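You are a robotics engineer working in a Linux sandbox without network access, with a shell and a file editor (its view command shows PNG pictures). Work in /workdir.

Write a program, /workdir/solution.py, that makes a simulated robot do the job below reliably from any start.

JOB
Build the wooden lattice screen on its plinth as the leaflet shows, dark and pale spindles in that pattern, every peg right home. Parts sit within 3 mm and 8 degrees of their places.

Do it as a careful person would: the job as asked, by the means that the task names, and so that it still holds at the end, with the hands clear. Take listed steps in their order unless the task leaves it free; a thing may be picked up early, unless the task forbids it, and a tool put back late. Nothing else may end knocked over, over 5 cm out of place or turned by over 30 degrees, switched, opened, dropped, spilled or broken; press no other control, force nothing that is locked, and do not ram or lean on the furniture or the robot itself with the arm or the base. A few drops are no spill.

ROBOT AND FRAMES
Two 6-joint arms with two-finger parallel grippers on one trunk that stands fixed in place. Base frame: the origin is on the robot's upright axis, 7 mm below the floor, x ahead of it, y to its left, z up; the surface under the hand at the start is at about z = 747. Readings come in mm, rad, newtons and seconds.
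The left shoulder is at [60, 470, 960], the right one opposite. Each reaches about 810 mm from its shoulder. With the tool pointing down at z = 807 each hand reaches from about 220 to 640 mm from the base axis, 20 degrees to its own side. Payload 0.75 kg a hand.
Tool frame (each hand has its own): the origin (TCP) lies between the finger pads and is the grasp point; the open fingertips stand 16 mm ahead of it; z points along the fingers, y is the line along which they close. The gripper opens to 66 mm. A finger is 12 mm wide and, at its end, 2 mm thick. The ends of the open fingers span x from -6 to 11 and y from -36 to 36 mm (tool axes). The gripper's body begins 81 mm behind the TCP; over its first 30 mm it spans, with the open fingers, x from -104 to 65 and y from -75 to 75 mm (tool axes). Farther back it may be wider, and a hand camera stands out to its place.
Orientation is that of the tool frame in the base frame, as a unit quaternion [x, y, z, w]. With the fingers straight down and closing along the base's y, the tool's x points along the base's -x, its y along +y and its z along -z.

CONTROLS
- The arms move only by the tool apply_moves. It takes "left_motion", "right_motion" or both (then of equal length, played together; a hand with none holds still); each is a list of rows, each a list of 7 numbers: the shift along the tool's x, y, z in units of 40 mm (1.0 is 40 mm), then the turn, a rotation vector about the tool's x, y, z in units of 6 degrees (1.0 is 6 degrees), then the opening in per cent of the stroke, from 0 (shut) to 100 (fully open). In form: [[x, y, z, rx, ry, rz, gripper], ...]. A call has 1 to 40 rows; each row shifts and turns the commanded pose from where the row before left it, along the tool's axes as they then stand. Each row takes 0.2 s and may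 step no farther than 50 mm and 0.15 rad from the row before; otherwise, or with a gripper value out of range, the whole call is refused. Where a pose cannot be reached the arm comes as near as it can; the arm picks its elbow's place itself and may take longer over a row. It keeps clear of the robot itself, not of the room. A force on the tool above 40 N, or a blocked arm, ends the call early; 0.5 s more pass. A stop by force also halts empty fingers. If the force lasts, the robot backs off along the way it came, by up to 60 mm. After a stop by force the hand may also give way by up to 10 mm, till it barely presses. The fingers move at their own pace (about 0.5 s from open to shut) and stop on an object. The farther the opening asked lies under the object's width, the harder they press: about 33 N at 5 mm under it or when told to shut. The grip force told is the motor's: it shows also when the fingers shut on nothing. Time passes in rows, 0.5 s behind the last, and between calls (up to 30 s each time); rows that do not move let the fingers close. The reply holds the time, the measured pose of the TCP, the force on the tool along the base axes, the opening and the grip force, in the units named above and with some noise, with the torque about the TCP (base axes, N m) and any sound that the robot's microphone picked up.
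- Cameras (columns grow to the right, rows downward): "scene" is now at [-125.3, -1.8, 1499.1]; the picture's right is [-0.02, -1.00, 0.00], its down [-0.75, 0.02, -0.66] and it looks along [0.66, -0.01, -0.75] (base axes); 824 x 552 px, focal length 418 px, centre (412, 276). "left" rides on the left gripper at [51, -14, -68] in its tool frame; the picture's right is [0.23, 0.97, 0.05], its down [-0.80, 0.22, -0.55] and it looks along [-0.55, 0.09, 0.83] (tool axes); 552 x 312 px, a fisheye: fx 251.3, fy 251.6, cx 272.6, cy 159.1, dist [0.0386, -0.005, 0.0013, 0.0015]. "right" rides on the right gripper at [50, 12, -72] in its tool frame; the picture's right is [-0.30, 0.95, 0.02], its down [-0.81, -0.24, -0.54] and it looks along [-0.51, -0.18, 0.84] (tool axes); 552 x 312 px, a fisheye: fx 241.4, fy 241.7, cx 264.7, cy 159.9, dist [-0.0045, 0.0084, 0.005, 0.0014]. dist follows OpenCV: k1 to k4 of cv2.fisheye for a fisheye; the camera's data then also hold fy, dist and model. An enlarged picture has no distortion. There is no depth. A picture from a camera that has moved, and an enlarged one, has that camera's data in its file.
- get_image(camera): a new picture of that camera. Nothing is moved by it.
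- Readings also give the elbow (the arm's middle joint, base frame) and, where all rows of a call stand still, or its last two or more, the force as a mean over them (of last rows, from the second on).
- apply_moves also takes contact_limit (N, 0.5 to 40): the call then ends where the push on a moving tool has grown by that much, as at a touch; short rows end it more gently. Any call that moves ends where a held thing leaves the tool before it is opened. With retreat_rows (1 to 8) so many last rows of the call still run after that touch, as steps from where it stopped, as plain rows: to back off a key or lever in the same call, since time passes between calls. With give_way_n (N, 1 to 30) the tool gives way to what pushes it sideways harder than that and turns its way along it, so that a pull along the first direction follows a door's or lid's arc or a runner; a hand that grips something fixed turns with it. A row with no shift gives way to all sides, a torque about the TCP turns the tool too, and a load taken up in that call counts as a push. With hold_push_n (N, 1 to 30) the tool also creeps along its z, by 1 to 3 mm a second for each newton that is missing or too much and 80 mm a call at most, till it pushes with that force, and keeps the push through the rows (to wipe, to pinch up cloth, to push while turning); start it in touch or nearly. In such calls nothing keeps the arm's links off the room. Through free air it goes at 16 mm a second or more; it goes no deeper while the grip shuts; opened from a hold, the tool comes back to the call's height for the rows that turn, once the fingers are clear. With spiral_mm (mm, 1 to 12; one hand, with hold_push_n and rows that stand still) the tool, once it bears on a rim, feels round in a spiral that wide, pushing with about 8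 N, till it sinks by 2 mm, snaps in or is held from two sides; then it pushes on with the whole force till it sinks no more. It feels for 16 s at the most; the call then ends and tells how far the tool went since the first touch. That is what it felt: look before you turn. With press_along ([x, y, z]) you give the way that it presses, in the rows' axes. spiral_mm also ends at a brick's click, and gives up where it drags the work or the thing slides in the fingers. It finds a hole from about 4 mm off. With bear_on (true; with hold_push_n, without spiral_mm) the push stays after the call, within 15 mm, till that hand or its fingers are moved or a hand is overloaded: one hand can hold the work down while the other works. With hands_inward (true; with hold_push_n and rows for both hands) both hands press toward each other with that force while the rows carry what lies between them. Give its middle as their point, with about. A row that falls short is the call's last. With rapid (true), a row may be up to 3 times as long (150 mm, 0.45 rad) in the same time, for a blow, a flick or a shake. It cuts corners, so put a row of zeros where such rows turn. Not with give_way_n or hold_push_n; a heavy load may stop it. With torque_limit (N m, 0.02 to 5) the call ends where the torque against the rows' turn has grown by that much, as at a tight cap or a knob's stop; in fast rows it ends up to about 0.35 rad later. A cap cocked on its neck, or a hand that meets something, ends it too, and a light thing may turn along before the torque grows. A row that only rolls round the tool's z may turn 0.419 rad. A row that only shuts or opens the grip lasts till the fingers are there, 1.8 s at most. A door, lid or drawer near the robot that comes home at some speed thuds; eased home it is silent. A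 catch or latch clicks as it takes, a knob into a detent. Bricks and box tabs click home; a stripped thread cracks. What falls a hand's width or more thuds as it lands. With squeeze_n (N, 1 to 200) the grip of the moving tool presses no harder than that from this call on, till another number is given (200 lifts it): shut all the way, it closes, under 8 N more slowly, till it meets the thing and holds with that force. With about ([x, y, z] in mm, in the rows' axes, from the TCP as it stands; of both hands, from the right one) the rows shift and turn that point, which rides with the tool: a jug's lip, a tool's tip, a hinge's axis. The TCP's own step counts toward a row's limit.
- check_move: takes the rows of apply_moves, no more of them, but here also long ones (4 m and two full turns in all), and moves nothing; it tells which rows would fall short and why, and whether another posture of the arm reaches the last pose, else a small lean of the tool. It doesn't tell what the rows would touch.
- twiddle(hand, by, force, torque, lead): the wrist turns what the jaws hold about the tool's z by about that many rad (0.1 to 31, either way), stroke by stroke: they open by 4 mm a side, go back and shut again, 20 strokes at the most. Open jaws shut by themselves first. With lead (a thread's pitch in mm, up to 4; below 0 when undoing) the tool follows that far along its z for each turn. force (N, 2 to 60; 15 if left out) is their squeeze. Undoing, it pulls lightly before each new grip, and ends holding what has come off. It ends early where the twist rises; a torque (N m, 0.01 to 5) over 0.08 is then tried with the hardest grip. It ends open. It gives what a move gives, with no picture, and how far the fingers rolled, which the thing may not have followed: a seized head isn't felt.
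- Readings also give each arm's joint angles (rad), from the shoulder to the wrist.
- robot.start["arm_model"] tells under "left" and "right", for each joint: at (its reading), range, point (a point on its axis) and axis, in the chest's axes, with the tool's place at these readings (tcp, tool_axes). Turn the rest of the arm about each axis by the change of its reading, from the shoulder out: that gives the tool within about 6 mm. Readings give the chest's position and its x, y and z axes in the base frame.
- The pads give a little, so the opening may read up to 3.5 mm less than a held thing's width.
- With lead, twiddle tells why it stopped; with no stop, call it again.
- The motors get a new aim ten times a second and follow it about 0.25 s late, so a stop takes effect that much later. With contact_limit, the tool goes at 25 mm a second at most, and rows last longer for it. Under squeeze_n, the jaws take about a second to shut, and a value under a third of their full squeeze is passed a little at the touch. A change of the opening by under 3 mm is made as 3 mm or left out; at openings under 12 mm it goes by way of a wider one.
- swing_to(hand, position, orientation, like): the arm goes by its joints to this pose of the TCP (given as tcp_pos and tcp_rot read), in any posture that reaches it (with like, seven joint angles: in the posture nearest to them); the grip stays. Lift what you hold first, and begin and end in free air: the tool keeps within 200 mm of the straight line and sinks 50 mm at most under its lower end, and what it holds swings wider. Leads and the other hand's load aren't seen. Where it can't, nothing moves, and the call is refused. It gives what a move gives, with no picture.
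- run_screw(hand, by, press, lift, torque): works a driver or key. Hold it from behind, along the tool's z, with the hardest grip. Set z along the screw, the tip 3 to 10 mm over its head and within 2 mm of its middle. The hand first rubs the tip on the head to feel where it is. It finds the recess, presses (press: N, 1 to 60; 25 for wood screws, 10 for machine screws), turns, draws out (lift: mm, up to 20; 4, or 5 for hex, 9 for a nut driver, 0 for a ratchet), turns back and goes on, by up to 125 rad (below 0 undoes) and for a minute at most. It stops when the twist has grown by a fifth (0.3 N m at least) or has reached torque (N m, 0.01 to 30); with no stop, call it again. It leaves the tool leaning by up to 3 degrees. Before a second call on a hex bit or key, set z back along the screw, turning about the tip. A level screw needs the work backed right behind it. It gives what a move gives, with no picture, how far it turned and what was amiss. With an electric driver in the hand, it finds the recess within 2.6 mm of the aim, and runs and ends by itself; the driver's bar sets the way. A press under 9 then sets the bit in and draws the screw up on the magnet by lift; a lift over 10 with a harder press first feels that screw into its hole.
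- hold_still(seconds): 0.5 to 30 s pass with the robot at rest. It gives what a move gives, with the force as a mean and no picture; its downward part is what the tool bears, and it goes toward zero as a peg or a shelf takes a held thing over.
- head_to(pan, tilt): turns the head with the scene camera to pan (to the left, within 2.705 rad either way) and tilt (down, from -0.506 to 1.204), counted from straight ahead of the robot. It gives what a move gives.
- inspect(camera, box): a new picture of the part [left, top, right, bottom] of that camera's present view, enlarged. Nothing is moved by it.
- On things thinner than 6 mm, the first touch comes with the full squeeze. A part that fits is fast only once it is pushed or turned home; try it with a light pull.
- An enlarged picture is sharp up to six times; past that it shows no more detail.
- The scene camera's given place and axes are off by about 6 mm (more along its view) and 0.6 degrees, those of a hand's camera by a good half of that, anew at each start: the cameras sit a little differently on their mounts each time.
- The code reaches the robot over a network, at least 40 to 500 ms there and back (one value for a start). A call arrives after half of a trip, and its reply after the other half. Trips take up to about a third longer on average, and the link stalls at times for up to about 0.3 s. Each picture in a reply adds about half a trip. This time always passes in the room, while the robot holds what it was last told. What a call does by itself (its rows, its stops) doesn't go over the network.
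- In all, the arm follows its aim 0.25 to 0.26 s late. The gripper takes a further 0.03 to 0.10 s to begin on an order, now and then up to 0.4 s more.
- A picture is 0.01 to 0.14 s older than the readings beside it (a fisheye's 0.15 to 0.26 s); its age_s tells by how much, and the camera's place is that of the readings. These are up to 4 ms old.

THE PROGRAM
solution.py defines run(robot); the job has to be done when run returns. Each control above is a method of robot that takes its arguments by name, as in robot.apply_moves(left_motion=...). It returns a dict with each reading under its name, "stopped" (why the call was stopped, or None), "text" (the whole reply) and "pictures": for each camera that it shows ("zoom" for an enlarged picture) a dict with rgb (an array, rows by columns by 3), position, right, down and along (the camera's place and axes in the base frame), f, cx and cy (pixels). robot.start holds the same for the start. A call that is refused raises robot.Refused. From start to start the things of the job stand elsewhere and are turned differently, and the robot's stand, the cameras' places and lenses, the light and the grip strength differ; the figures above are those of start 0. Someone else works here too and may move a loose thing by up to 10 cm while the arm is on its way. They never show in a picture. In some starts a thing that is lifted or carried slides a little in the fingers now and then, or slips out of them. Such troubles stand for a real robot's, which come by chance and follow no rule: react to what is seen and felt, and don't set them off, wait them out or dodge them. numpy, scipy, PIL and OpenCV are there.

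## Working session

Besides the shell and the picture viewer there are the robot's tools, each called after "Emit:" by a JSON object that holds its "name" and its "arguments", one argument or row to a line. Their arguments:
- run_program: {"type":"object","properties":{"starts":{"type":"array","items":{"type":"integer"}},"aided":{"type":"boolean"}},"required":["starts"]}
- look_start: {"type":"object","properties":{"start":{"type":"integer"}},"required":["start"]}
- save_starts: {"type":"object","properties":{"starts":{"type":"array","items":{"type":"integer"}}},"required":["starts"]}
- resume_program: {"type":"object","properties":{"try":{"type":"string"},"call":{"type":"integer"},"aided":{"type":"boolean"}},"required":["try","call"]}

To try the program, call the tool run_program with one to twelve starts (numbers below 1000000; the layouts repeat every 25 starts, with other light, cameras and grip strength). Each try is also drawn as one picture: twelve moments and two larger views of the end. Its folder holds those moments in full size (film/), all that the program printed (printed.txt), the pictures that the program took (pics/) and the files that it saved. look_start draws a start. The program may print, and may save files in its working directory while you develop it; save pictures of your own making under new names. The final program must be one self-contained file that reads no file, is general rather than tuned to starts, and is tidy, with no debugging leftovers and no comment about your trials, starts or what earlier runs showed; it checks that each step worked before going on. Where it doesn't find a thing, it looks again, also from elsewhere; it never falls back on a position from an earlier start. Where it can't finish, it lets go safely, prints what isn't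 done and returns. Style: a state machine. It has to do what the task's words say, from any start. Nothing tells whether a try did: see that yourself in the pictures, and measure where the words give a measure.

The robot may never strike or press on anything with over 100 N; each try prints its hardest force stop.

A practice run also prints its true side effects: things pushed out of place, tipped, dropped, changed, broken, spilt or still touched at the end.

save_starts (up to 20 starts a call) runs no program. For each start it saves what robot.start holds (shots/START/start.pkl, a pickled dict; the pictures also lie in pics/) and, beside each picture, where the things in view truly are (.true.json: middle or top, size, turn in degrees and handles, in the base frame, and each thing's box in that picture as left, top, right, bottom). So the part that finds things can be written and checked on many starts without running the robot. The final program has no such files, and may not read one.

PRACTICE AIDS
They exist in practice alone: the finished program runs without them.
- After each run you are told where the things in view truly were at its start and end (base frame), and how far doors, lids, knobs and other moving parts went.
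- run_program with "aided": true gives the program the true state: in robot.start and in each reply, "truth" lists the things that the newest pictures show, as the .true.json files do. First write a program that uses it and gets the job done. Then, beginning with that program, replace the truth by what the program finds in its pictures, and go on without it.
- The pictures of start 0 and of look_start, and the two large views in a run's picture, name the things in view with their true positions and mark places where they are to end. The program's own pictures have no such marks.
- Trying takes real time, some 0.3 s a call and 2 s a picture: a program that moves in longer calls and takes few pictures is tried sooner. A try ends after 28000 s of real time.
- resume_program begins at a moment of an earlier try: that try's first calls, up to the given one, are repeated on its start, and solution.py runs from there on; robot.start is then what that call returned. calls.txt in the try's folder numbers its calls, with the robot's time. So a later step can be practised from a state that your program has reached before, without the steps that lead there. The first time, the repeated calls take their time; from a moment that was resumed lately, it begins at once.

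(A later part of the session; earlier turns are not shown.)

View /workdir/runs/025_start45/film.png

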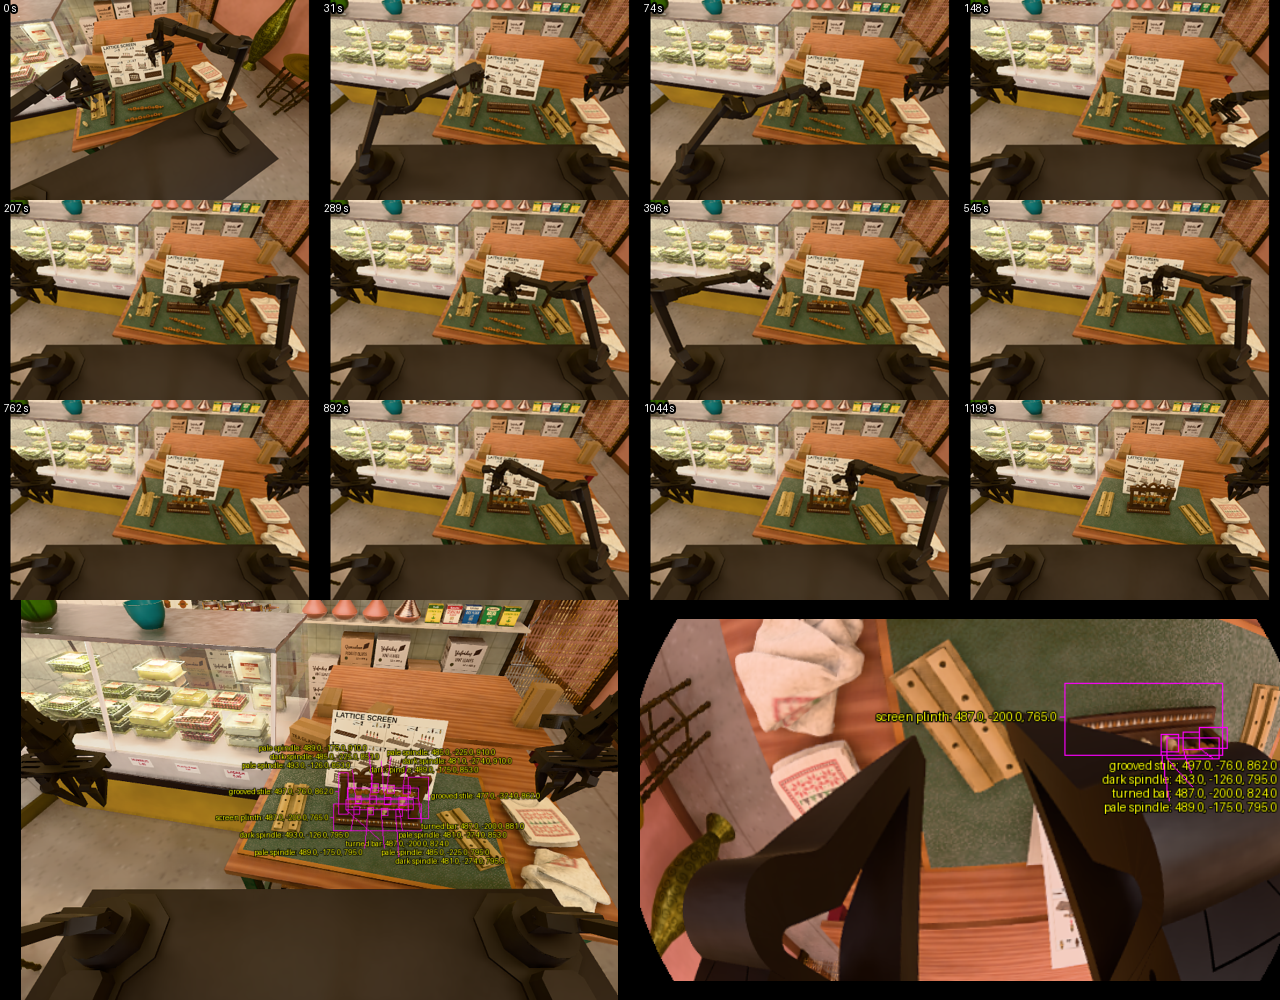

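```bash
cd /workdir && show(){ awk -v a=$2 -v b=$3 '{n=substr($1,2)+0; if(n>=a&&n<=b)print}' runs/025_start$1/out.txt | cut -c1-230; }; echo 33; show 33 715 795; echo 38; show 38 585 630; echo 43; show 43 560 622
```

```text
33
[715 1192s]   gauge [(98, 0.77), (56, 0.7), (144, 0.8), (85, 0.71)] shift [-0.7  -0.05  0.21] err [ 0.57  0.89  0.02 -0.04 -0.05 -0.02] part [ 0.21 -0.9   1.27 -0.6  -0.27  0.23]
[716 1194s]   brought [ 1.23 10.93 18.99] now [ 0.79 11.56 19.96  0.46 11.98 19.96] out [ 0.88 -0.48]
[719 1197s]   gauge [(92, 0.78), (56, 0.72), (139, 0.82), (85, 0.63)] shift [-0.   -0.04 -0.02] err [ 0.51  0.72 -0.68 -0.02 -0.01  0.04] part [-0.17  0.32  0.19 -0.13 -0.02 -0.07]
[723 1204s]   gauge [(86, 0.74), (59, 0.6), (107, 0.82), (85, 0.73)] shift [0.02 0.03 0.04] err [-0.3   0.83 -1.03 -0.06 -0.07 -0.03] part [ 0.31  0.06 -0.04 -0.22  0.    0.15]
[724 1204s]   sway [ 0.02  0.94 -0.61] 0.7090470007650097
[725 1208s]     trim [ 1.05 -0.67  0.52 -0.1   0.06 -0.07] [ 0.    0.    0.    9.18  0.   -4.1 ]
[727 1216s]   turned [-0.52  0.83] [0.37 1.19 0.1 ]
[728 1216s]   sway [ 0.68  1.58 -0.5 ] 0.691435580436489
[729 1220s]     trim [-0.05  2.1   0.16  0.28 -0.08 -0.23] [ 0.   -3.28  0.   -9.38  0.    3.19]
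[730 1221s]     trim [ 0.94  0.23  0.92 -0.14 -0.38 -0.14] [ 0.    0.    0.    0.    0.   -6.83]
[731 1222s]   trimmed [-0.44  0.23  0.93 -0.14  0.18 -0.  ]
[731 1222s]   brought [-0.11  0.49 14.99] now [ 0.33  0.26 14.06 -0.31 -0.23 14.06] out [ 0.87 -0.49]
[732 1224s]   brought [-0.13  0.79  6.99] now [ 0.11 -0.35  9.01  0.07  0.17  9.01] out [ 0.87 -0.49]
[733 1226s]   brought [-0.  -0.  -0.5] now [-0.34 -0.51  0.6  -0.1   0.09  0.6 ] out [ 0.87 -0.49]
[736 1228s]   gauge [(78, 0.73), (68, 0.72), (122, 0.75), (84, 0.71)] shift [-0.08 -0.11 -0.02] err [ 0.46  0.62 -0.52 -0.04 -0.02  0.05] part [-0.42  0.28 -0.17  0.06 -0.16 -0.2 ]
[736 1228s]   inserted [-0.16  0.2   0.79  0.75  0.1   0.79]
[741 1235s]   check [(105, 0.75), (125, 0.75)] [-0.37  0.16  0.19  0.61  0.08  0.19]
[741 1235s] route 1 0.0
[744 1239s]     absent stile 0.31 0.85
[744 1239s]     absent rail 0.32 0.82
[744 1239s]     absent crest 0.3 0.85
[744 1239s]     review stile 0.74 0.87 [0.13 0.35 0.09 0.56 0.11 0.09]
[744 1239s]     review pale spindle 0.73 0.92 [ 0.06 -0.52  0.09  0.23 -0.47  0.09]
[744 1239s]     review pale spindle 0.72 0.92 [-0.16 -0.8   0.05 -0.01 -0.76  0.05]
[744 1239s]     review dark spindle 0.71 0.93 [ 0.23 -0.11  0.05  0.15 -0.11  0.05]
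[744 1239s]     review dark spindle 0.81 0.92 [ 0.45 -0.86  0.06  0.4  -0.96  0.06]
[744 1239s] JOB 16 stile right cost 2.6 ((0, 0, 142), -50, 90, 0.0, 0) from [ 488.47 -299.12  850.01] to [550.2  -80.99 856.39]  [0.15 0.17 2.17 1.46 0.53 1.2 ] [ 0.89  0.72  1.21 -0.95  0.92 -1.64]
[744 1239s] route 1 0.0
[749 1246s]   refit [(108, 0.71), (137, 0.83)] [ 0.29  0.08 -0.26 -0.02 -0.05  0.2 ] err [-0.68 -2.19 -0.98]
[750 1249s]     trim [ 2.63  2.76 -0.76 -0.07  0.05 -0.05] [ 12.04   5.81   0.    27.21 -19.05 -16.02]
[752 1253s]   at part [-0.57 -0.1  -0.42 -0.08  0.25  0.29]
[753 1254s]   shut 23.1 23.975858017438497
[754 1256s] route 3 35.36957121614288
[755 1258s] REFUSED swing_to it found no way there; nothing moved
[758 1273s] TEXT heard: thud, thud
[761 1275s]   gauge [(75, 0.72), (36, 0.69), (74, 0.76)] shift [0.21 0.11 0.07] err [-0.83 -0.96 -0.03 -0.    0.    0.01] part [-0.33 -0.52  0.38 -0.6  -0.44 -0.33]
[762 1278s]   brought [ -1.21 -10.93  18.99] now [ -2.49 -12.39  17.03  -1.7  -11.71  17.03] out [0.79 0.61]
[765 1280s]   gauge [(62, 0.68), (16, 0.74), (74, 0.74)] shift [ 0.04 -0.01  0.01] err [-0.42  0.05  0.02  0.    0.    0.01] part [ 0.18 -0.15 -0.13 -0.08 -0.1  -0.05]
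[769 1288s]   gauge [(102, 0.75), (61, 0.71), (62, 0.77), (74, 0.74)] shift [-0.09  0.07 -0.1 ] err [-1.48 -0.4  -0.65  0.01  0.02  0.11] part [ 0.05 -0.09  0.    0.2   0.23  0.18]
[770 1288s]   sway [-0.8   1.59  0.09] 0.24981859672262094
[771 1291s]     trim [-0.07  1.38  1.08 -0.23 -0.18  0.01] [  0.     0.     0.     5.83  -7.08 -15.97]
[773 1300s]   turned [0.22 0.54] [ 0.05 -0.21  0.11]
[774 1300s]   sway [ 3.47 -0.63 -0.13] 0.2584848380273503
[775 1303s]     trim [ 0.04  1.48 -0.46  0.19  0.16 -0.05] [ 0.    0.    0.    1.33 -4.37  0.  ]
[776 1304s]     trim [-0.71 -2.49 -0.71 -0.32  0.29 -0.3 ] [0.   0.   0.   1.29 8.74 0.  ]
[777 1305s]   trimmed [ 0.16 -0.16 -0.66 -0.17  0.08  0.17]
[777 1305s]   brought [-0.49 -0.09 14.99] now [-0.66  0.08 15.65 -0.92 -0.52 15.65] out [0.78 0.62]
[778 1307s]   brought [-0.8  -0.09  6.99] now [ 1.36  0.97 10.4  -0.01  0.93 10.4 ] out [0.78 0.62]
[779 1309s]   pressed [-1.72 -0.48  4.14 -1.2   1.32  4.13]
[780 1311s]   brought [-0.  -0.  -0.5] now [ 0.2   0.31  0.81 -0.1   1.77  0.8 ] out [0.78 0.62]
[783 1313s]   gauge [(49, 0.68), (14, 0.66), (74, 0.76)] shift [-0.02  0.    0.07] err [-0.46  0.05 -0.03  0.    0.    0.01] part [ 0.09 -0.05 -0.11 -0.08 -0.19 -0.  ]
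[783 1313s]   inserted [0.69 0.72 1.56 1.02 2.32 1.56]
[788 1319s]   check [(106, 0.81)] [1.32 1.41 0.55 1.42 0.5  0.55]
[788 1319s] route 2 2.0
[792 1324s]     absent rail 0.32 0.75
[792 1324s]     absent crest 0.3 0.85
[792 1324s]     review stile 0.84 0.85 [0.4  0.13 0.12 0.53 0.35 0.12]
[792 1324s]     review stile 0.78 0.87 [0.11 0.52 0.01 0.14 0.34 0.01]
[792 1324s]     review pale spindle 0.19 0.92 [-0.07 -1.01 -0.03 -0.1  -0.86 -0.03]
[792 1324s]     review pale spindle 0.41 0.87 [-0.8  -3.36 -0.33 -1.01 -3.27 -0.33]
[792 1324s]     review dark spindle 0.34 0.86 [-0.64  1.31 -0.32 -1.39  1.88 -0.33]
[792 1324s]     review dark spindle 0.16 0.87 [-0.24 -1.04 -0.13 -0.32 -1.13 -0.13]
[792 1324s] SETBACK review parts have left their places
38
[588 810s]   refit [(103, 0.78), (102, 0.81)] [-0.31 -0.02  0.24 -0.06 -0.03 -0.46] err [-0.96 -0.12  0.25]
[590 814s]     trim [ 1.42 -1.54  0.11 -0.01 -0.18  0.23] [-4.54  0.    0.   -4.27 -2.62 -2.75]
[591 815s]   at part [ 0.57 -0.73 -0.31  0.1  -0.49 -0.25]
[592 816s]   shut 23.1 23.89981565377558
[593 818s] route 2 6.0
[598 826s]   gauge [(89, 0.76), (55, 0.64), (138, 0.78), (69, 0.74)] shift [-0.14 -0.08  0.04] err [ 0.16  0.15 -0.56 -0.04  0.03 -0.02] part [ 1.03 -0.17  0.69 -0.98 -0.32  0.65]
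[599 828s]   brought [  1.52 -10.9   18.95] now [  1.36 -11.33  17.91   1.66 -11.47  17.91] out [0.81 0.58]
[602 830s]   gauge [(90, 0.76), (65, 0.69), (137, 0.76), (69, 0.75)] shift [ 0.03 -0.01  0.04] err [ 0.25  0.34 -0.59 -0.01  0.04 -0.07] part [-0.2  -0.22 -0.18 -0.1   0.08  0.05]
[606 837s]   gauge [(82, 0.72), (40, 0.81), (103, 0.79), (69, 0.67)] shift [0.01 0.05 0.01] err [ 0.21  0.24 -0.99 -0.03 -0.04  0.01] part [-1.92  0.13  1.2   0.38  0.49 -0.26]
[607 837s]   sway [ 1.03  0.55 -0.11] 0.7106782558138584
[609 845s] TEXT heard: thud, thud
[609 845s]   turned [-0.77 -0.01] [-0.28 -0.23  0.47]
[610 845s]   sway [-0.21  0.45  0.01] 0.47617150836628125
[611 848s]     trim [-1.5   0.64 -0.45  0.01  0.07  0.3 ] [ 0.    0.    0.    1.92  5.86 -3.65]
[612 849s]     trim [ 0.67  0.88 -0.07  0.04 -0.17 -0.34] [ 0.    0.    0.    2.59  0.   -6.42]
[613 850s]     trim [ 0.67  0.88 -0.07  0.04 -0.17 -0.34] [ 0.    0.    0.    2.59  0.   -6.42]
[614 851s]     trim [-0.6  -1.06 -1.32 -0.33  0.27 -0.57] [ 0.    0.    0.   -3.87  0.    6.82]
[615 852s]   trimmed [-0.54  0.2  -0.47 -0.06  0.04 -0.24]
[615 852s]   brought [-0.08 -0.49 14.95] now [ 0.46 -0.69 15.42  0.3  -0.89 15.42] out [0.8  0.59]
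[616 854s]   brought [-0.08 -0.8   6.95] now [-0.04 -0.67  8.07 -0.19 -0.95  8.07] out [0.8  0.59]
[617 856s]   brought [-0.  -0.  -0.5] now [ 0.04  0.28  0.74  0.13 -0.33  0.73] out [0.8 0.6]
[620 858s]   gauge [(76, 0.71), (74, 0.7), (118, 0.78), (69, 0.74)] shift [-0.01 -0.07 -0.01] err [ 0.27  0.21 -0.68  0.01  0.   -0.04] part [-0.12  0.08  0.7   0.06 -0.25  0.02]
[620 858s]   inserted [0.06 0.11 0.5  0.35 0.25 0.5 ]
[625 864s]   check [(105, 0.75), (123, 0.8)] [ 0.19  0.07  0.33 -0.12  0.28  0.33]
[625 864s] route 1 0.0
[628 867s]     absent rail 0.28 0.74
[628 867s]     absent crest 0.26 0.82
[628 867s]     review stile 0.78 0.88 [ 0.32 -0.13  0.04  0.25  0.19  0.04]
[628 867s]     review stile 0.8 0.89 [ 0.85 -0.37  0.19  0.82 -0.06  0.19]
[628 867s]     review pale spindle 0.35 0.94 [1.52 2.74 0.3  1.33 2.13 0.3 ]
[628 867s]     review pale spindle 0.74 0.94 [ 0.07  0.32  0.09 -0.01  0.3   0.09]
[628 867s]     review dark spindle 0.69 0.92 [0.08 0.4  0.04 0.4  0.46 0.04]
[628 867s]     review dark spindle 0.27 0.94 [ 0.13 -3.42 -0.11 -0.09 -3.47 -0.11]
[628 867s] SETBACK review parts have left their places
43
[561 628s]   refit [(101, 0.81), (108, 0.86)] [ 0.03  0.1   0.3  -0.15  0.09  0.41] err [ 0.47 -0.42 -0.26]
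[562 630s]     trim [-0.68  3.41 -3.79  0.11  0.27  0.08] [ -7.88   0.    13.97   0.   -11.62  -3.26]
[564 632s]   at part [-0.19  0.05 -0.1   0.2   0.12 -0.04]
[565 633s]   shut 23.1 23.695193392396526
[566 635s] route 2 2.0
[571 640s]   gauge [(94, 0.76), (22, 0.84), (132, 0.75), (58, 0.74)] shift [ 0.07  0.35 -0.12] err [-0.32  0.1  -0.33  0.    0.   -0.01] part [ 0.06 -0.36 -0.24 -0.05 -0.23  0.08]
[572 641s]   brought [-3.03 10.57 18.85] now [-4.98 12.28 17.12 -3.27 11.63 17.11] out [ 0.79 -0.61]
[575 642s]   gauge [(84, 0.75), (19, 0.84), (133, 0.77), (57, 0.72)] shift [-0.    0.   -0.01] err [-0.11 -0.19 -0.67 -0.   -0.01  0.  ] part [-0.32  0.05 -0.31  0.04  0.05 -0.02]
[579 648s]   gauge [(92, 0.77), (29, 0.8), (123, 0.71), (55, 0.72)] shift [-0.03  0.02  0.02] err [-0.37  0.47 -0.76 -0.05 -0.01 -0.04] part [ 0.39 -0.02  0.08 -0.13 -0.16  0.06]
[580 648s]   sway [ 1.29 -0.25 -0.03] 0.6887362176868363
[582 656s]   turned [-0.11 -0.17] [-0.24  2.02 -0.15]
[583 656s]   sway [5.96 0.73 0.34] 0.67911840746696
[584 658s] AGAIN 1
[587 659s]   gauge [(87, 0.76), (22, 0.84), (127, 0.72), (55, 0.74)] shift [0.01 0.04 0.  ] err [-0.09 -0.31 -0.62 -0.07 -0.01 -0.01] part [ 0.2   0.12 -0.32 -0.34  0.13  0.35]
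[588 661s]   brought [-3.03 10.57 18.85] now [-1.09 10.87 20.51 -1.97 10.93 20.5 ] out [ 0.8 -0.6]
[591 662s]   gauge [(88, 0.76), (18, 0.87), (131, 0.76), (55, 0.71)] shift [ 0.04 -0.05 -0.02] err [-0.22 -0.14 -0.45 -0.   -0.01  0.  ] part [-0.11 -0.05  0.14 -0.    0.14 -0.04]
[595 668s]   gauge [(91, 0.76), (28, 0.77), (129, 0.72), (55, 0.74)] shift [-0.03  0.01  0.02] err [-0.31  0.45 -0.78 -0.04  0.01 -0.03] part [-0.12  0.22 -0.11 -0.02 -0.05  0.1 ]
[596 668s]   sway [ 1.73 -0.22  0.08] 0.6902815515732295
[598 675s] TEXT heard: thud
[598 675s]   turned [0.67 0.55] [0.01 1.4  0.17]
[599 675s]   sway [ 1.6   0.95 -0.07] 0.5785834054400301
[600 678s]     trim [-2.11  0.68 -1.74  0.08  0.19  0.02] [ 0.    0.    0.   -4.16  7.04  0.  ]
[601 678s]     trim [ 1.1   1.   -1.51  0.14 -0.16  0.47] [ 0.    0.    0.   -4.78 -3.87  5.06]
[602 679s]     trim [-0.77  0.4  -1.42  0.04  0.01  0.24] [ 0.    0.    0.   -2.34  2.69  0.  ]
[603 680s]     trim [-0.77  0.3  -1.42  0.04  0.01  0.24] [0.   3.84 0.   0.   0.   0.  ]
[604 681s]     trim [-0.05 -1.01  0.84 -0.27 -0.22  0.22] [ 0.    0.    0.    5.06  0.   -3.56]
[605 681s]     trim [ 0.66 -1.98  1.88 -0.48 -0.33  0.24] [  0.     0.     0.    10.76   0.   -14.66]
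[606 682s]     trim [-1.26 -0.4   1.22 -0.19  0.16  0.77] [ 0.   -3.03  0.    0.    3.62  6.48]
[607 683s]   trimmed [ 1.23 -0.09  0.53 -0.16 -0.38  0.45]
[607 683s]   brought [-0.19  0.46 14.85] now [-1.41  0.55 14.31 -0.09 -0.01 14.31] out [ 0.78 -0.62]
[608 684s]   brought [-0.33  0.73  6.85] now [-0.31  1.05  7.26  0.37  0.87  7.26] out [ 0.79 -0.62]
[609 686s]   brought [-0.  -0.  -0.5] now [ 0.28  0.16  0.71  0.96 -0.2   0.71] out [ 0.78 -0.62]
[612 687s]   gauge [(80, 0.72), (27, 0.85), (116, 0.77), (54, 0.75)] shift [-0.16  0.07  0.05] err [-0.43 -0.51 -0.62 -0.13 -0.03  0.02] part [ 0.36 -0.08 -0.15 -0.11 -0.2  -0.2 ]
[612 687s]   inserted [-0.21 -0.7   1.21  1.22 -1.21  1.21]
[617 692s]   check [(101, 0.72), (124, 0.8)] [ 0.25 -0.57  0.96 -0.6  -0.54  0.96]
[617 692s] route 1 0.0
[620 695s]     absent stile 0.29 0.89
[620 695s]     absent rail 0.29 0.8
[620 695s]     absent crest 0.3 0.83
[620 695s]     review stile 0.79 0.9 [ 0.57 -0.38  0.09  0.54 -0.14  0.09]
[620 695s]     review pale spindle 0.74 0.94 [ 0.43 -1.19  0.18  0.71 -1.17  0.18]
[620 695s]     review pale spindle 0.73 0.94 [ 0.69 -1.47  0.2   0.96 -1.41  0.2 ]
[620 695s]     review dark spindle 0.64 0.94 [ 0.33 -1.36  0.12  0.8  -1.22  0.11]
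[620 695s]     review dark spindle 0.33 0.94 [1.19 1.31 0.5  1.82 3.17 0.47]
[620 695s] SETBACK review parts have left their places
```

```bash
cd /workdir && cat tools/lib.py; cat tools/fits.py; cat exp/dev.py
```

```text
# exec this: gives all of src + dev in the caller's globals
import glob
for _f in sorted(glob.glob('/workdir/src/*.py'))+['/workdir/exp/dev.py']:
    exec(compile(open(_f).read(),_f,'exec'),globals())
def save(img,name='a'): cv2.imwrite('/workdir/tmp/%s.png'%name,np.ascontiguousarray(img[...,::-1]) if img.ndim==3 else img)
def tile(ims,cols,scale=1):
    h=max(i.shape[0] for i in ims); w=max(i.shape[1] for i in ims)
    ims=[np.dstack([i]*3) if i.ndim==2 else i for i in ims]
    ims=[np.pad(i,((0,h-i.shape[0]),(0,w-i.shape[1]),(0,0))) for i in ims]
    ims+= [ims[0]*0]*(-len(ims)%cols)
    g=np.vstack([np.hstack(ims[k:k+cols]) for k in range(0,len(ims),cols)])
    return g if scale==1 else cv2.resize(g,None,fx=scale,fy=scale,interpolation=cv2.INTER_AREA)
def gamma(im,g=0.6): return (255*(im/255.)**g).astype(np.uint8)
def rectify(v,origin,ex,ey,xr,yr,res,grid=10,g=0.7):
    xs=np.arange(xr[0],xr[1],res); ys=np.arange(yr[0],yr[1],res)
    P=origin+xs[None,:,None]*ex+ys[:,None,None]*ey
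    im=gamma(cv2.remap(v.rgb,v.project(P).astype(np.float32),None,cv2.INTER_CUBIC),g).copy()
    o=im.copy()
    for x in np.arange(np.ceil(xr[0]/grid)*grid,xr[1],grid):
        c=int(round((x-xr[0])/res)); cv2.line(o,(c,0),(c,len(ys)),(0,255,255) if x else (255,0,0),1)
    for y in np.arange(np.ceil(yr[0]/grid)*grid,yr[1],grid):
        c=int(round((y-yr[0])/res)); cv2.line(o,(0,c),(len(xs),c),(0,255,255) if y else (255,0,0),1)
    im=cv2.addWeighted(im,.7,o,.3,0)
    st=grid*(1 if grid/res>=28 else 2)
    for x in np.arange(np.ceil(xr[0]/st)*st,xr[1],st): cv2.putText(im,'%d'%x,(int((x-xr[0])/res)+1,10),0,.35,(255,255,0))
    for y in np.arange(np.ceil(yr[0]/st)*st,yr[1],st): cv2.putText(im,'%d'%y,(0,int((y-yr[0])/res)-1),0,.35,(255,255,0))
    return im
def records(d):
    out=[]
    with open('/workdir/runs/%s/rec.pkl'%d,'rb') as f:
        while True:
            try: out.append(pickle.load(f))
            except EOFError: return out
def tcp_of(r,side):
    x,y,z,w=unit(r[side+'_tcp_rot']); return frame(turn(unit([x,y,z])*2*np.arctan2(norm([x,y,z]),w)),r[side+'_tcp_pos'])
def truth_of(d,last=True):
    th={}
    for r in records(d):
        if isinstance(r[3],dict):
            for t in r[3].get('truth',[]) or []: th[(t['name'],tuple(t['centre']))]=t
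    return list(th.values())
def crop(v,p,r,size=200,im=None):
    c=v.project(p); k=size/(2*r*v.f/norm(p-v.eye)); M=np.array([[k,0,size/2-k*c[0]],[0,k,size/2-k*c[1]]])
    return cv2.warpAffine(v.rgb if im is None else im,M,(size,size),flags=cv2.INTER_CUBIC)
@functools.lru_cache(maxsize=None)
def _pics(d):
    fs=sorted(glob.glob('/workdir/runs/%s/pics/*_zoom.png'%d),key=lambda f:int(os.path.basename(f).split('_')[0]))
    ns=[r[0] for r in records(d) if r[1]=='inspect' and isinstance(r[3],dict)]
    return dict(zip(ns,fs[len(fs)-len(ns):]))
def pic(d,n): return np.ascontiguousarray(cv2.imread(_pics(d)[n])[...,::-1])
def views_of(d,B,lo,hi):
    out=[]
    for n,name,kw,r in records(d):
        if isinstance(r,dict) and 'left_tcp_pos' in r and n<=hi:
            for a in B.arms: a.read(r)
        if name=='inspect' and lo<=n<=hi:
            p=dict(r['pictures']['zoom']); p['rgb']=pic(d,n); o={'scene':B.head,'left':B.arms[0],'right':B.arms[1]}[kw['camera']]; v=View(p,o); v.n=n; out.append(v)
    return out
import sys,cv2,numpy as np
d=sys.argv[1]; ims=[cv2.imread('/workdir/runs/%s/fits/%04d.jpg'%(d,int(n))) for n in sys.argv[2:]]
w=max(i.shape[1] for i in ims); ims=[np.pad(i,((0,0),(0,w-i.shape[1]),(0,0))) for i in ims]
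if len(ims)>2:
    ims+=[ims[0]*0]*(len(ims)%2); g=np.vstack([np.hstack(ims[k:k+2]) for k in range(0,len(ims),2)]); g=cv2.resize(g,None,fx=.65,fy=.65,interpolation=cv2.INTER_AREA)
else: g=np.vstack(ims)
cv2.imwrite('/workdir/tmp/a.png',g)
# ---- dev only
import os, pickle, time, traceback, sys
np.set_printoptions(precision=2, suppress=True, linewidth=220)
class Recorder:
    def __init__(s, robot):
        s._r = robot; s.start = robot.start; s.Refused = robot.Refused; s.n = 0; s.clock = 0; s.truth = robot.start.get('truth')
        s._f = open('rec.pkl', 'wb'); s._put('start', {}, robot.start)
    def _put(s, name, kw, r):
        if isinstance(r, dict):
            s.clock = r.get('clock', s.clock); s.truth = r.get('truth', s.truth)
            r = dict(r); r['pictures'] = {k: {a: b for a, b in v.items() if a != 'rgb'} for k, v in r.get('pictures', {}).items()}
        pickle.dump((s.n, name, kw, r), s._f); s._f.flush()
    def __getattr__(s, name):
        if name.startswith('_'): raise AttributeError(name)
        def call(**kw):
            s.n += 1
            try: r = getattr(s._r, name)(**kw)
            except s.Refused as e:
                s._put(name, kw, str(e)); s.n -= 1; log('REFUSED', name, str(e)[:200]); raise
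            s._put(name, kw, r)
            if r.get('stopped'): log('STOPPED', r['stopped'])
            for l in r['text'].split('\n'):
                if name not in ('inspect', 'get_image') and not l.startswith(('left_', 'right_', 'clock', 'chest', 'head pan', 'left joints allow', 'right joints allow')): log('TEXT', l)
            return r
        return call
REC = None
LOG = None
def log(*a):
    global LOG
    if LOG is None: LOG = open('out.txt', 'w') if REC is not None and isinstance(REC, Recorder) else sys.stdout
    print('[%d %.0fs]' % (REC.n, REC.clock) if REC else '', *a, file=LOG, flush=True)
def dev_wrap(fn):
    def run(robot):
        global REC
        REC = Recorder(robot); t0 = time.time()
        try: fn(REC)
        except SystemExit: pass
        except Exception: log(traceback.format_exc()); print('EXC', traceback.format_exc()[-300:])
        log('real %.0f s, cpu %.0f s' % (time.time() - t0, time.process_time()))
    return run
class _P(pickle.Pickler):
    def persistent_id(s, o):
        if isinstance(o, Recorder): return 'robot'
        if isinstance(o, type) and globals().get(o.__name__) is o and o.__module__ == __name__: return 'class:' + o.__name__
class _U(pickle.Unpickler):
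    def persistent_load(s, k): return REC if k == 'robot' else globals()[k[6:]]
def save_state(obj, name=None):
    with open(name or 'state_%d.pkl' % REC.n, 'wb') as f: _P(f).dump(obj)
def load_state(path):
    with open(path, 'rb') as f: return _U(f).load()
def overlay(view, items, g=0.75):
    im=(255*(view.rgb/255.)**g).astype(np.uint8).copy()
    for it in items:
        if isinstance(it, (Fit,Sight)):
            for s in getattr(it,'sights',[it]):
                if s.view is view:
                    for p,k in zip(s.pixels+s.slope@(s.end-s.x),s.weights): cv2.circle(im,tuple((p*8).astype(int)),8,((0,255,0) if isinstance(s.shape,Group) else (0,255,255)) if k>.4 else (255,0,0),-1,cv2.LINE_AA,3)
        else:
            shape,pose=it[:2]; P,_=shape.outline(local(pose,view.eye))
            for p in view.project(carry(pose,P)):
                if abs(p).max()<3000: cv2.circle(im,tuple((p*8).astype(int)),8,it[2] if len(it)>2 else (0,255,255),-1,cv2.LINE_AA,3)
    return im
def note_sights(sights):
    if not isinstance(REC,Recorder) or not sights: return
    views=list({id(s.view):s.view for s in sights}.values()); ims=[overlay(v,sights) for v in views]
    ims=[cv2.resize(i,(int(552*i.shape[1]/i.shape[0]),552),interpolation=cv2.INTER_AREA) for i in ims]
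    os.makedirs('fits',exist_ok=True); cv2.imwrite('fits/%04d.jpg'%REC.n,np.hstack(ims)[...,::-1],[cv2.IMWRITE_JPEG_QUALITY,88])
STOP_AT=[None]
def checkpoint(b,state):
    n=state.__name__
    if n in('choose','recover','align','finish','search','carry'):
        os.makedirs('st',exist_ok=True); save_state((b,n),'st/%d.pkl'%REC.n)
    if STOP_AT[0] and STOP_AT[0](b,n): raise SystemExit
def resume(robot,path):
    b,n=load_state(path); REC.n=int(os.path.basename(path)[:-4]); b.calibrate=getattr(b,n); first=b.calibrate
    def once():
        del b.calibrate; return first()
    once.__name__='resumed'; b.calibrate=once; b.run()
def deg6(d): return d*[1,1,1,57.3,57.3,57.3]
View.__getstate__=lambda s:{k:v for k,v in s.__dict__.items() if k!='edges'}
```

```bash
cd /workdir && cat src/70_planning.py
```

```text
# ---------------------------------------------------------------- planning

FAR = 32.0
PINCH = frame(position=(3, 0, 10))
JOINT_SPARE = np.array([0.1, 0.1, 0.18, 0.15, 0.15, 0.15])
HALF_TURNS = np.array([np.diag((x, y, x * y, 1.0)) for x, y in ((1, 1), (-1, -1), (1, -1), (-1, 1))])
TWINS = {"spindle": np.array([frame(about_z(k * np.pi / 18)) @ flip for k in range(36) for flip in HALF_TURNS[::2]]),
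         "bar": HALF_TURNS, "rail": HALF_TURNS, "crest": HALF_TURNS[:2], "stile": HALF_TURNS[:1]}


def nearest_twin(thing, pose):
    """Of the poses that look the same as a thing's, the one nearest to a pose."""
    if thing.kind == "spindle":
        axis = thing.pose[:3, 2] * np.sign(thing.pose[:3, 2] @ pose[:3, 2])
        across = np.cross(pose[:3, 2], axis)
        return frame(turn(unit(across) * np.arcsin(min(norm(across), 1))) @ pose[:3, :3], thing.pose[:3, 3])
    return max((thing.pose @ twin for twin in TWINS[thing.kind]), key=lambda twin: (twin * pose)[:3, :3].sum())


def ends_of(shape):
    """The two ends of a shape's longest axis."""
    low, high = shape.skin.min(0), shape.skin.max(0)
    return (low + high) / 2 + np.outer([-0.5, 0.5], (high - low) * (high - low == (high - low).max()))


def misfit(place, pose):
    """How far the two ends of a part at a pose are from where its place wants them."""
    return carry(pose, ends_of(place.shape)) - carry(nearest_twin(place, pose), ends_of(place.shape))


@functools.lru_cache(maxsize=None)
def gripper_balls(opening):
    """Balls (middle and radius) that cover the gripper, in the tool frame."""
    balls = [(*point, 9.0) for point in box_points(GRIPPER_BOXES[:4] - [0, 0, 0, 5, 5, 5], 18)]
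    for back in (1, 5, 10, 16, 23, 31, 40, 50, 61, 73):
        radius = 1 + 0.155 * back
        for x, side in itertools.product(np.linspace(-1.5 - 0.3 * back, 8 + 0.08 * back, 4), (-1, 1)):
            balls.append((x, side * (opening / 2 + 0.1 * back + radius), 17 - back, radius))
    return np.array(balls + [(0, 0, -160, 44), (0, 0, -200, 48)])


def tool_balls(arm, load):
    """Balls that cover a gripper and the points of its load, in the tool frame."""
    return np.vstack([gripper_balls(round(arm.opening)), np.c_[load, np.ones(len(load))]])


def arm_balls(arm, q, riding):
    """Balls that cover the forearm and those that ride with the tool, in the base frame."""
    elbow, wrist, _, tool = arm.links(q)
    return np.vstack([np.c_[carry(tool, riding[:, :3]), riding[:, 3]],
                      np.c_[np.linspace(wrist, elbow, 8), np.full(8, 42)]])


class Obstacles:
    """Things as boxes, rounded for spindles, that an arm keeps clear of."""

    def __init__(self, things):
        self.axes = np.float32([thing.pose[:3, :3] for thing in things for _ in thing.shape.boxes])
        self.middles = np.float32(np.vstack([carry(thing.pose, thing.shape.boxes[:, :3]) for thing in things]))
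        self.halves = np.float32(np.vstack([thing.shape.boxes[:, 3:] for thing in things]))
        round_ones = np.float32([thing.kind == "spindle" for thing in things for _ in thing.shape.boxes])
        self.rounding = 0.75 * round_ones * self.halves.min(1)
        extents = (np.abs(self.axes) * self.halves[:, None]).sum(2) + FAR
        self.lows, self.highs = self.middles - extents, self.middles + extents

    def distances(self, points, which):
        """How far points, given as columns, lie outside some of the boxes."""
        rounding = self.rounding[which, None]
        inner = self.axes[which].transpose(0, 2, 1) @ (points - self.middles[which, :, None])
        x, y, z = beyond = (np.abs(inner) - (self.halves[which] - rounding)[..., None]).transpose(1, 0, 2)
        return np.sqrt(sum(np.maximum(beyond, 0) ** 2)) + np.minimum(np.maximum(np.maximum(x, y), z), 0) - rounding

    def clearance(self, balls):
        """The least gap between some balls and the boxes, up to FAR."""
        bunches = np.resize(np.float32(balls), (len(balls) // 32 + 1, 32, 4)).transpose(0, 2, 1).copy()
        bunches[-1] = balls[np.arange(-32, 0) % len(balls)].T
        points, radii = bunches[:, :3], bunches[:, 3:]
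        near = ((points - radii).min(2)[:, None] < self.highs) & ((points + radii).max(2)[:, None] > self.lows)
        bunch, box = np.nonzero(near.all(2))
        return (self.distances(points[bunch], box) - radii[bunch, 0]).min(initial=FAR)


class Hold:
    """A way to hold a part: the tool's pose in the part's frame. A skew turns the fingers off the part's faces."""

    def __init__(self, tool, width, cost=0.0, skew=(0, 0, 0)):
        self.square = tool
        self.tool = tool @ PINCH @ frame(turn(np.radians(skew))) @ inverse(PINCH)
        self.width, self.cost, self.skewed = width, cost, any(skew)


def holds_for(kind, shape):
    """The ways in which a kind of part may be held."""

    def hold(point, width, lean, cost, yaw=0.0, short=0.0, skew=(0, 0, 0)):
        """The tool leans (degrees) from the part's -z, in a plane turned about z by yaw, and stops short by so much."""
        pinch = frame(about_z(yaw) @ about_y(np.radians(180 - lean)), shape.scale * np.array(point))
        made = Hold(pinch @ inverse(shifted(PINCH, short * UP)), shape.scale * width, cost, skew)
        made.name = (point, lean, round(np.degrees(yaw)), short, sum(skew))  # DEV
        return made

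    if kind == "spindle":
        return [hold((0, 0, 0), 20.8, lean, ((abs(lean) - 35) / 40) ** 2 + 0.5 * (lean < 0) + cost, 0, short, (0, 0, skew))
                for short, skew, cost in ((0, 0, 0), (4, 0, 1.5), (3, -25, 3), (3, 25, 3))
                for lean in (0, 12, 24, 33, 40, 46, 52, 60, 70, 85, -15, -30, -45, -60, -80) if abs(lean) > 1.5 * abs(skew)]
    if kind == "stile":
        return [hold((0, 0, z), 24, lean, ((lean + 15) / 60) ** 2 + (lean > 10) + k % 2, QUARTER * k)
                for z in (142, 105) for k in range(4) for lean in (0, 20, 35, 50, 70, -12, -24, -36, -50, -65, -80)
                if k % 2 == 0 or abs(lean) >= 45]
    width, points = {"bar": (20, [(x, 11) for x in COLUMNS]), "rail": (24, [(x, 11) for x in range(-100, 101, 20)]),
                     "crest": (14, [(0, 34), (-12, 30), (12, 30), (-54, 26), (54, 26), (-96, 20), (96, 20)])}[kind]
    return [hold((x, 0, z), width, lean, (x / 55) ** 2 + (lean / 60) ** 2 + abs(skew) / 5, skew=(skew, 0, 0))
            for x, z in points for lean in (0, 12, 22, 30, 36, 42, 50, 60, 70, -15, -30, -45, -60) for skew in (0, -12, 12, -24, 24)]


def awkwardness(q):
    """The cost of a posture: the elbow should be bent, and the wrist bent and not wound up."""
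    if q is None or (q < JOINT_LOW + JOINT_SPARE).any() or (q > JOINT_HIGH - JOINT_SPARE).any():
        return np.inf
    return (max(1.3 - q[2], 0) / 0.35) ** 2 + (max(0.45 - abs(q[4]), 0) / 0.17) ** 2 + 0.08 * (q[3] ** 2 + q[5] ** 2)


def tightness(room):
    """The cost of having only so much room."""
    return 3 * np.exp((2 - room) / 4) if room > 1 else np.inf


class Stance:
    """An arm at a part, with the fingers open round it, and the postures by which hand and part come and go."""

    def __init__(self, arm, thing, hold, twin):
        self.arm, self.thing, self.hold = arm, thing, hold
        self.relative = twin @ hold.tool
        self.tool = thing.pose @ self.relative
        self.joints = arm.reach(self.tool)
        self.cost = awkwardness(self.joints)
        if self.cost == np.inf:
            return
        if thing.kind == "stile" and thing.pose[2, 2] > 0.7:
            self.way_out = -64 * self.tool[:3, 2]
        else:
            self.way_out = 52 * unit(UP - self.tool[2, 1] * self.tool[:3, 1] - 0.3 * self.tool[:3, 2])
        self.hover = self.nearby(shifted(self.tool, self.way_out))
        self.cost = max(self.cost, awkwardness(self.hover)) + 3 * self.tool[2, 1] ** 2

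    def nearby(self, tool):
        q, turned = self.arm.reach(tool, self.joints), norm(step_between(self.tool, tool)[3:])
        return q if q is not None and np.abs(q - self.joints).max() < 0.75 + turned else None

    def crowding(self, obstacles):
        """Chooses how far the fingers open and from where the part comes. Returns the cost of the little room."""
        options = []
        for play, graze, cost in ((14, 0, 0.0), (8, 0, 1.2), (8, 3.5, 3.0)):
            balls = gripper_balls(round(self.hold.width + play))
            balls = arm_balls(self.arm, self.joints, balls - np.outer(balls[:, 2] > 0, [0, 0, 0, graze]))
            room = FAR
            for share in np.linspace(0, 1, 5):
                if room > 1:
                    room = min(room, obstacles.clearance(balls + np.r_[share * self.way_out, 0]))
            options.append((cost + tightness(room), self.hold.width + play))
            if min(options)[0] < cost + 1.2:
                break
        cost, self.opening = min(options)
        if cost == np.inf:
            return cost
        shut, wide, leads = gripper_balls(round(self.hold.width)), gripper_balls(60), []
        for q in (self.nearby(pose @ self.relative) for pose in self.thing.lead_ins):
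            leads.append(np.inf if q is None else 0.5 * awkwardness(q) + tightness(obstacles.clearance(arm_balls(self.arm, q, shut))))
        self.lead_in = int(np.argmin(leads))
        own = Obstacles([self.thing]).clearance(np.c_[carry(self.tool, wide[:, :3]), wide[:, 3]])
        return cost + min(leads) + 0.7 * tightness(own)


def best_stance(arm, thing, hold, obstacles, shunned=()):
    """The cheapest stance at a part with a hold, or None. Those near a shunned tool pose cost more."""
    if hold.skewed and thing.pegged:
        return None
    tools = thing.pose @ TWINS[thing.kind] @ hold.tool
    likely = ((tools[:, 2, 2] < 0.15) & (np.abs(tools[:, 2, 1]) < 0.65)
              & (norm(tools[:, :3, 3] - HAND * tools[:, :3, 2] - arm.shoulder) < 580))
    best, limit, stances = None, np.inf, [Stance(arm, thing, hold, twin) for twin in TWINS[thing.kind][likely]]
    for stance, tool in itertools.product(stances, shunned):
        stance.cost += 3 * np.exp(-norm(step_between(stance.tool, tool) / np.repeat([25, 0.7], 3)))
    for stance in sorted(stances, key=lambda stance: stance.cost):
        if stance.cost + 0.3 < limit:
            stance.cost += stance.crowding(obstacles)
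            if stance.cost < limit:
                best, limit = stance, stance.cost
    return best


def open_places(part, mat, arms, things, count):
    """Places on the mat where a part may be set down for a while, near the arms and clear of the things.

    There are up to so many for each way in which the part may rest.
    """
    if part.kind == "spindle":
        ways = [np.eye(3)] * 3 + [about_z(k * np.pi / 3) @ about_y(QUARTER) for k in range(3)]
    elif part.kind == "stile":
        ways = [about_z(k * np.pi / 4) @ about_x(roll) @ about_y(-QUARTER) for k in range(8) for roll in (-QUARTER, 0, QUARTER)]
    else:
        ways = [about_z(k * np.pi / 8) for k in range(8)]
    spots = np.array([(u, v, 0.0) for u in range(-230, 50, 15) for v in range(-360, 361, 15)])
    spots = spots[np.argsort(sum((norm(carry(mat.pose, spots) - arm.shoulder) - 400) ** 4 for arm in arms))]
    obstacles, chosen = Obstacles([thing for thing in things if thing.middle[2] > mat.z and thing is not part]), []
    for way in ways * count:
        rest = resting(part.shape, way)
        low, high = part.shape.skin.min(0), part.shape.skin.max(0)
        spine = np.linspace(*carry(rest, ends_of(part.shape)), 12)
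        points = carry(mat.pose, spots[:, None] + spine)
        room = obstacles.distances(np.float32(points.reshape(-1, 3).T), slice(None)).min(0).reshape(len(spots), -1).min(1)
        free = (room > 26 + (high - low).min() / 2) & (np.abs(spots[:, None] + spine)[..., :2] < mat.HALF - 25).all((1, 2))
        for spot in spots[free & (points[..., 0].min(1) > 240)]:
            if all(other is not way or norm(spot - taken) > 70 for other, taken in chosen):
                chosen.append((way, spot))
                break
    return [Place(part.kind, part.shape, part.tone, mat, shifted(resting(part.shape, way), spot)) for way, spot in chosen]


class Transfer:
    """The first leg of the cheapest way by which the arms bring one of some parts to one of some places."""

    def __init__(self, arms, parts, places, things, shunned):
        holds = sorted(holds_for(parts[0].kind, parts[0].shape), key=lambda hold: hold.cost)
        self.grips, self.parts, self.onward = list(itertools.product(holds, arms)), parts, {}
        self.things, self.shunned, self.obstacles, self.stances = things, shunned, {}, {}
        self.cost, self.take, self.give = np.inf, None, None
        self.add_goals(dict.fromkeys(places, 0.0))

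    def add_goals(self, onward):
        """Tries more places, each with the cost of going on from there."""
        self.onward |= onward
        for goal, part in itertools.product(sorted(onward, key=onward.get), self.parts):
            cost, take, give = self.leg(part, goal, self.cost - onward[goal])
            if take is not None:
                self.cost, self.take, self.give = cost + onward[goal], take, give

    def add_stops(self, stops):
        """Tries stops at which the part is set down, to be taken on by another hold or the other arm."""
        onward = {}
        for stop, goal in itertools.product(stops, sorted(self.onward, key=self.onward.get)):
            spent = self.onward[goal] + stop.risk
            cost, give, _ = self.leg(goal, stop, onward.get(stop, self.cost - 0.5) - spent)
            if give is not None:
                onward[stop] = cost + spent
        self.add_goals(onward)

    def stance(self, thing, hold, arm):
        if thing not in self.obstacles:
            self.obstacles[thing] = Obstacles([other for other in self.things if [other] not in ([thing], self.parts)])
        if (thing, hold, arm) not in self.stances:
            self.stances[thing, hold, arm] = best_stance(arm, thing, hold, self.obstacles[thing], self.shunned)
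        return self.stances[thing, hold, arm]

    def leg(self, one, other, limit):
        """The cost of the cheapest grip that serves at two things, and its stances there, if it is under the limit."""
        best = (limit, None, None)
        for hold, arm in self.grips:
            first = hold.cost < best[0] and self.stance(one, hold, arm)
            second = first and hold.cost + first.cost < best[0] and self.stance(other, hold, arm)
            if second and hold.cost + first.cost + second.cost < best[0]:
                best = (hold.cost + first.cost + second.cost, first, second)
        return best


def route(arm, goal, obstacles, riding):
    """Postures by which an arm swings to a goal, raised at the shoulder as far as the obstacles demand."""
    ends = (arm.joints, goal)
    places = [arm_balls(arm, q, riding) for q in ends]
    rooms = [obstacles.clearance(balls) for balls in places]

    def raised(end, steps):
        return ends[end] - steps * np.array([0, 0.09, 0, 0, 0, 0])

    @functools.lru_cache(maxsize=None)
    def lack(first, second):
        start, end = raised(*first), raised(*second)
        length = np.abs(end - start) @ [600, 600, 450, 200, 200, 120]
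        worst = 0.0
        for q in np.linspace(start, end, int(length / 35) + 2):
            balls = arm_balls(arm, q, riding)
            wanted = min(28, *(room - 3 + 0.1 * norm(balls - place).mean() for room, place in zip(rooms, places)))
            worst = max(worst, wanted - obstacles.clearance(balls))
            if worst > 25:
                break
        return worst

    best, best_cost = None, np.inf
    for up, down in sorted(itertools.product((0, 1, 2, 3, 5, 7, 9), repeat=2), key=sum):
        cost = up + down + (up > 0) + (down > 0)
        for leg in (((0, 0), (0, up)), ((1, down), (1, 0)), ((0, up), (1, down))):
            cost += 2 * lack(*leg) if cost < best_cost else 0
        if cost < best_cost:
            best, best_cost = [raised(0, up)] * (up > 0) + [raised(1, down)] * (down > 0) + [goal], cost
    log("route", len(best), best_cost)
    return best
```

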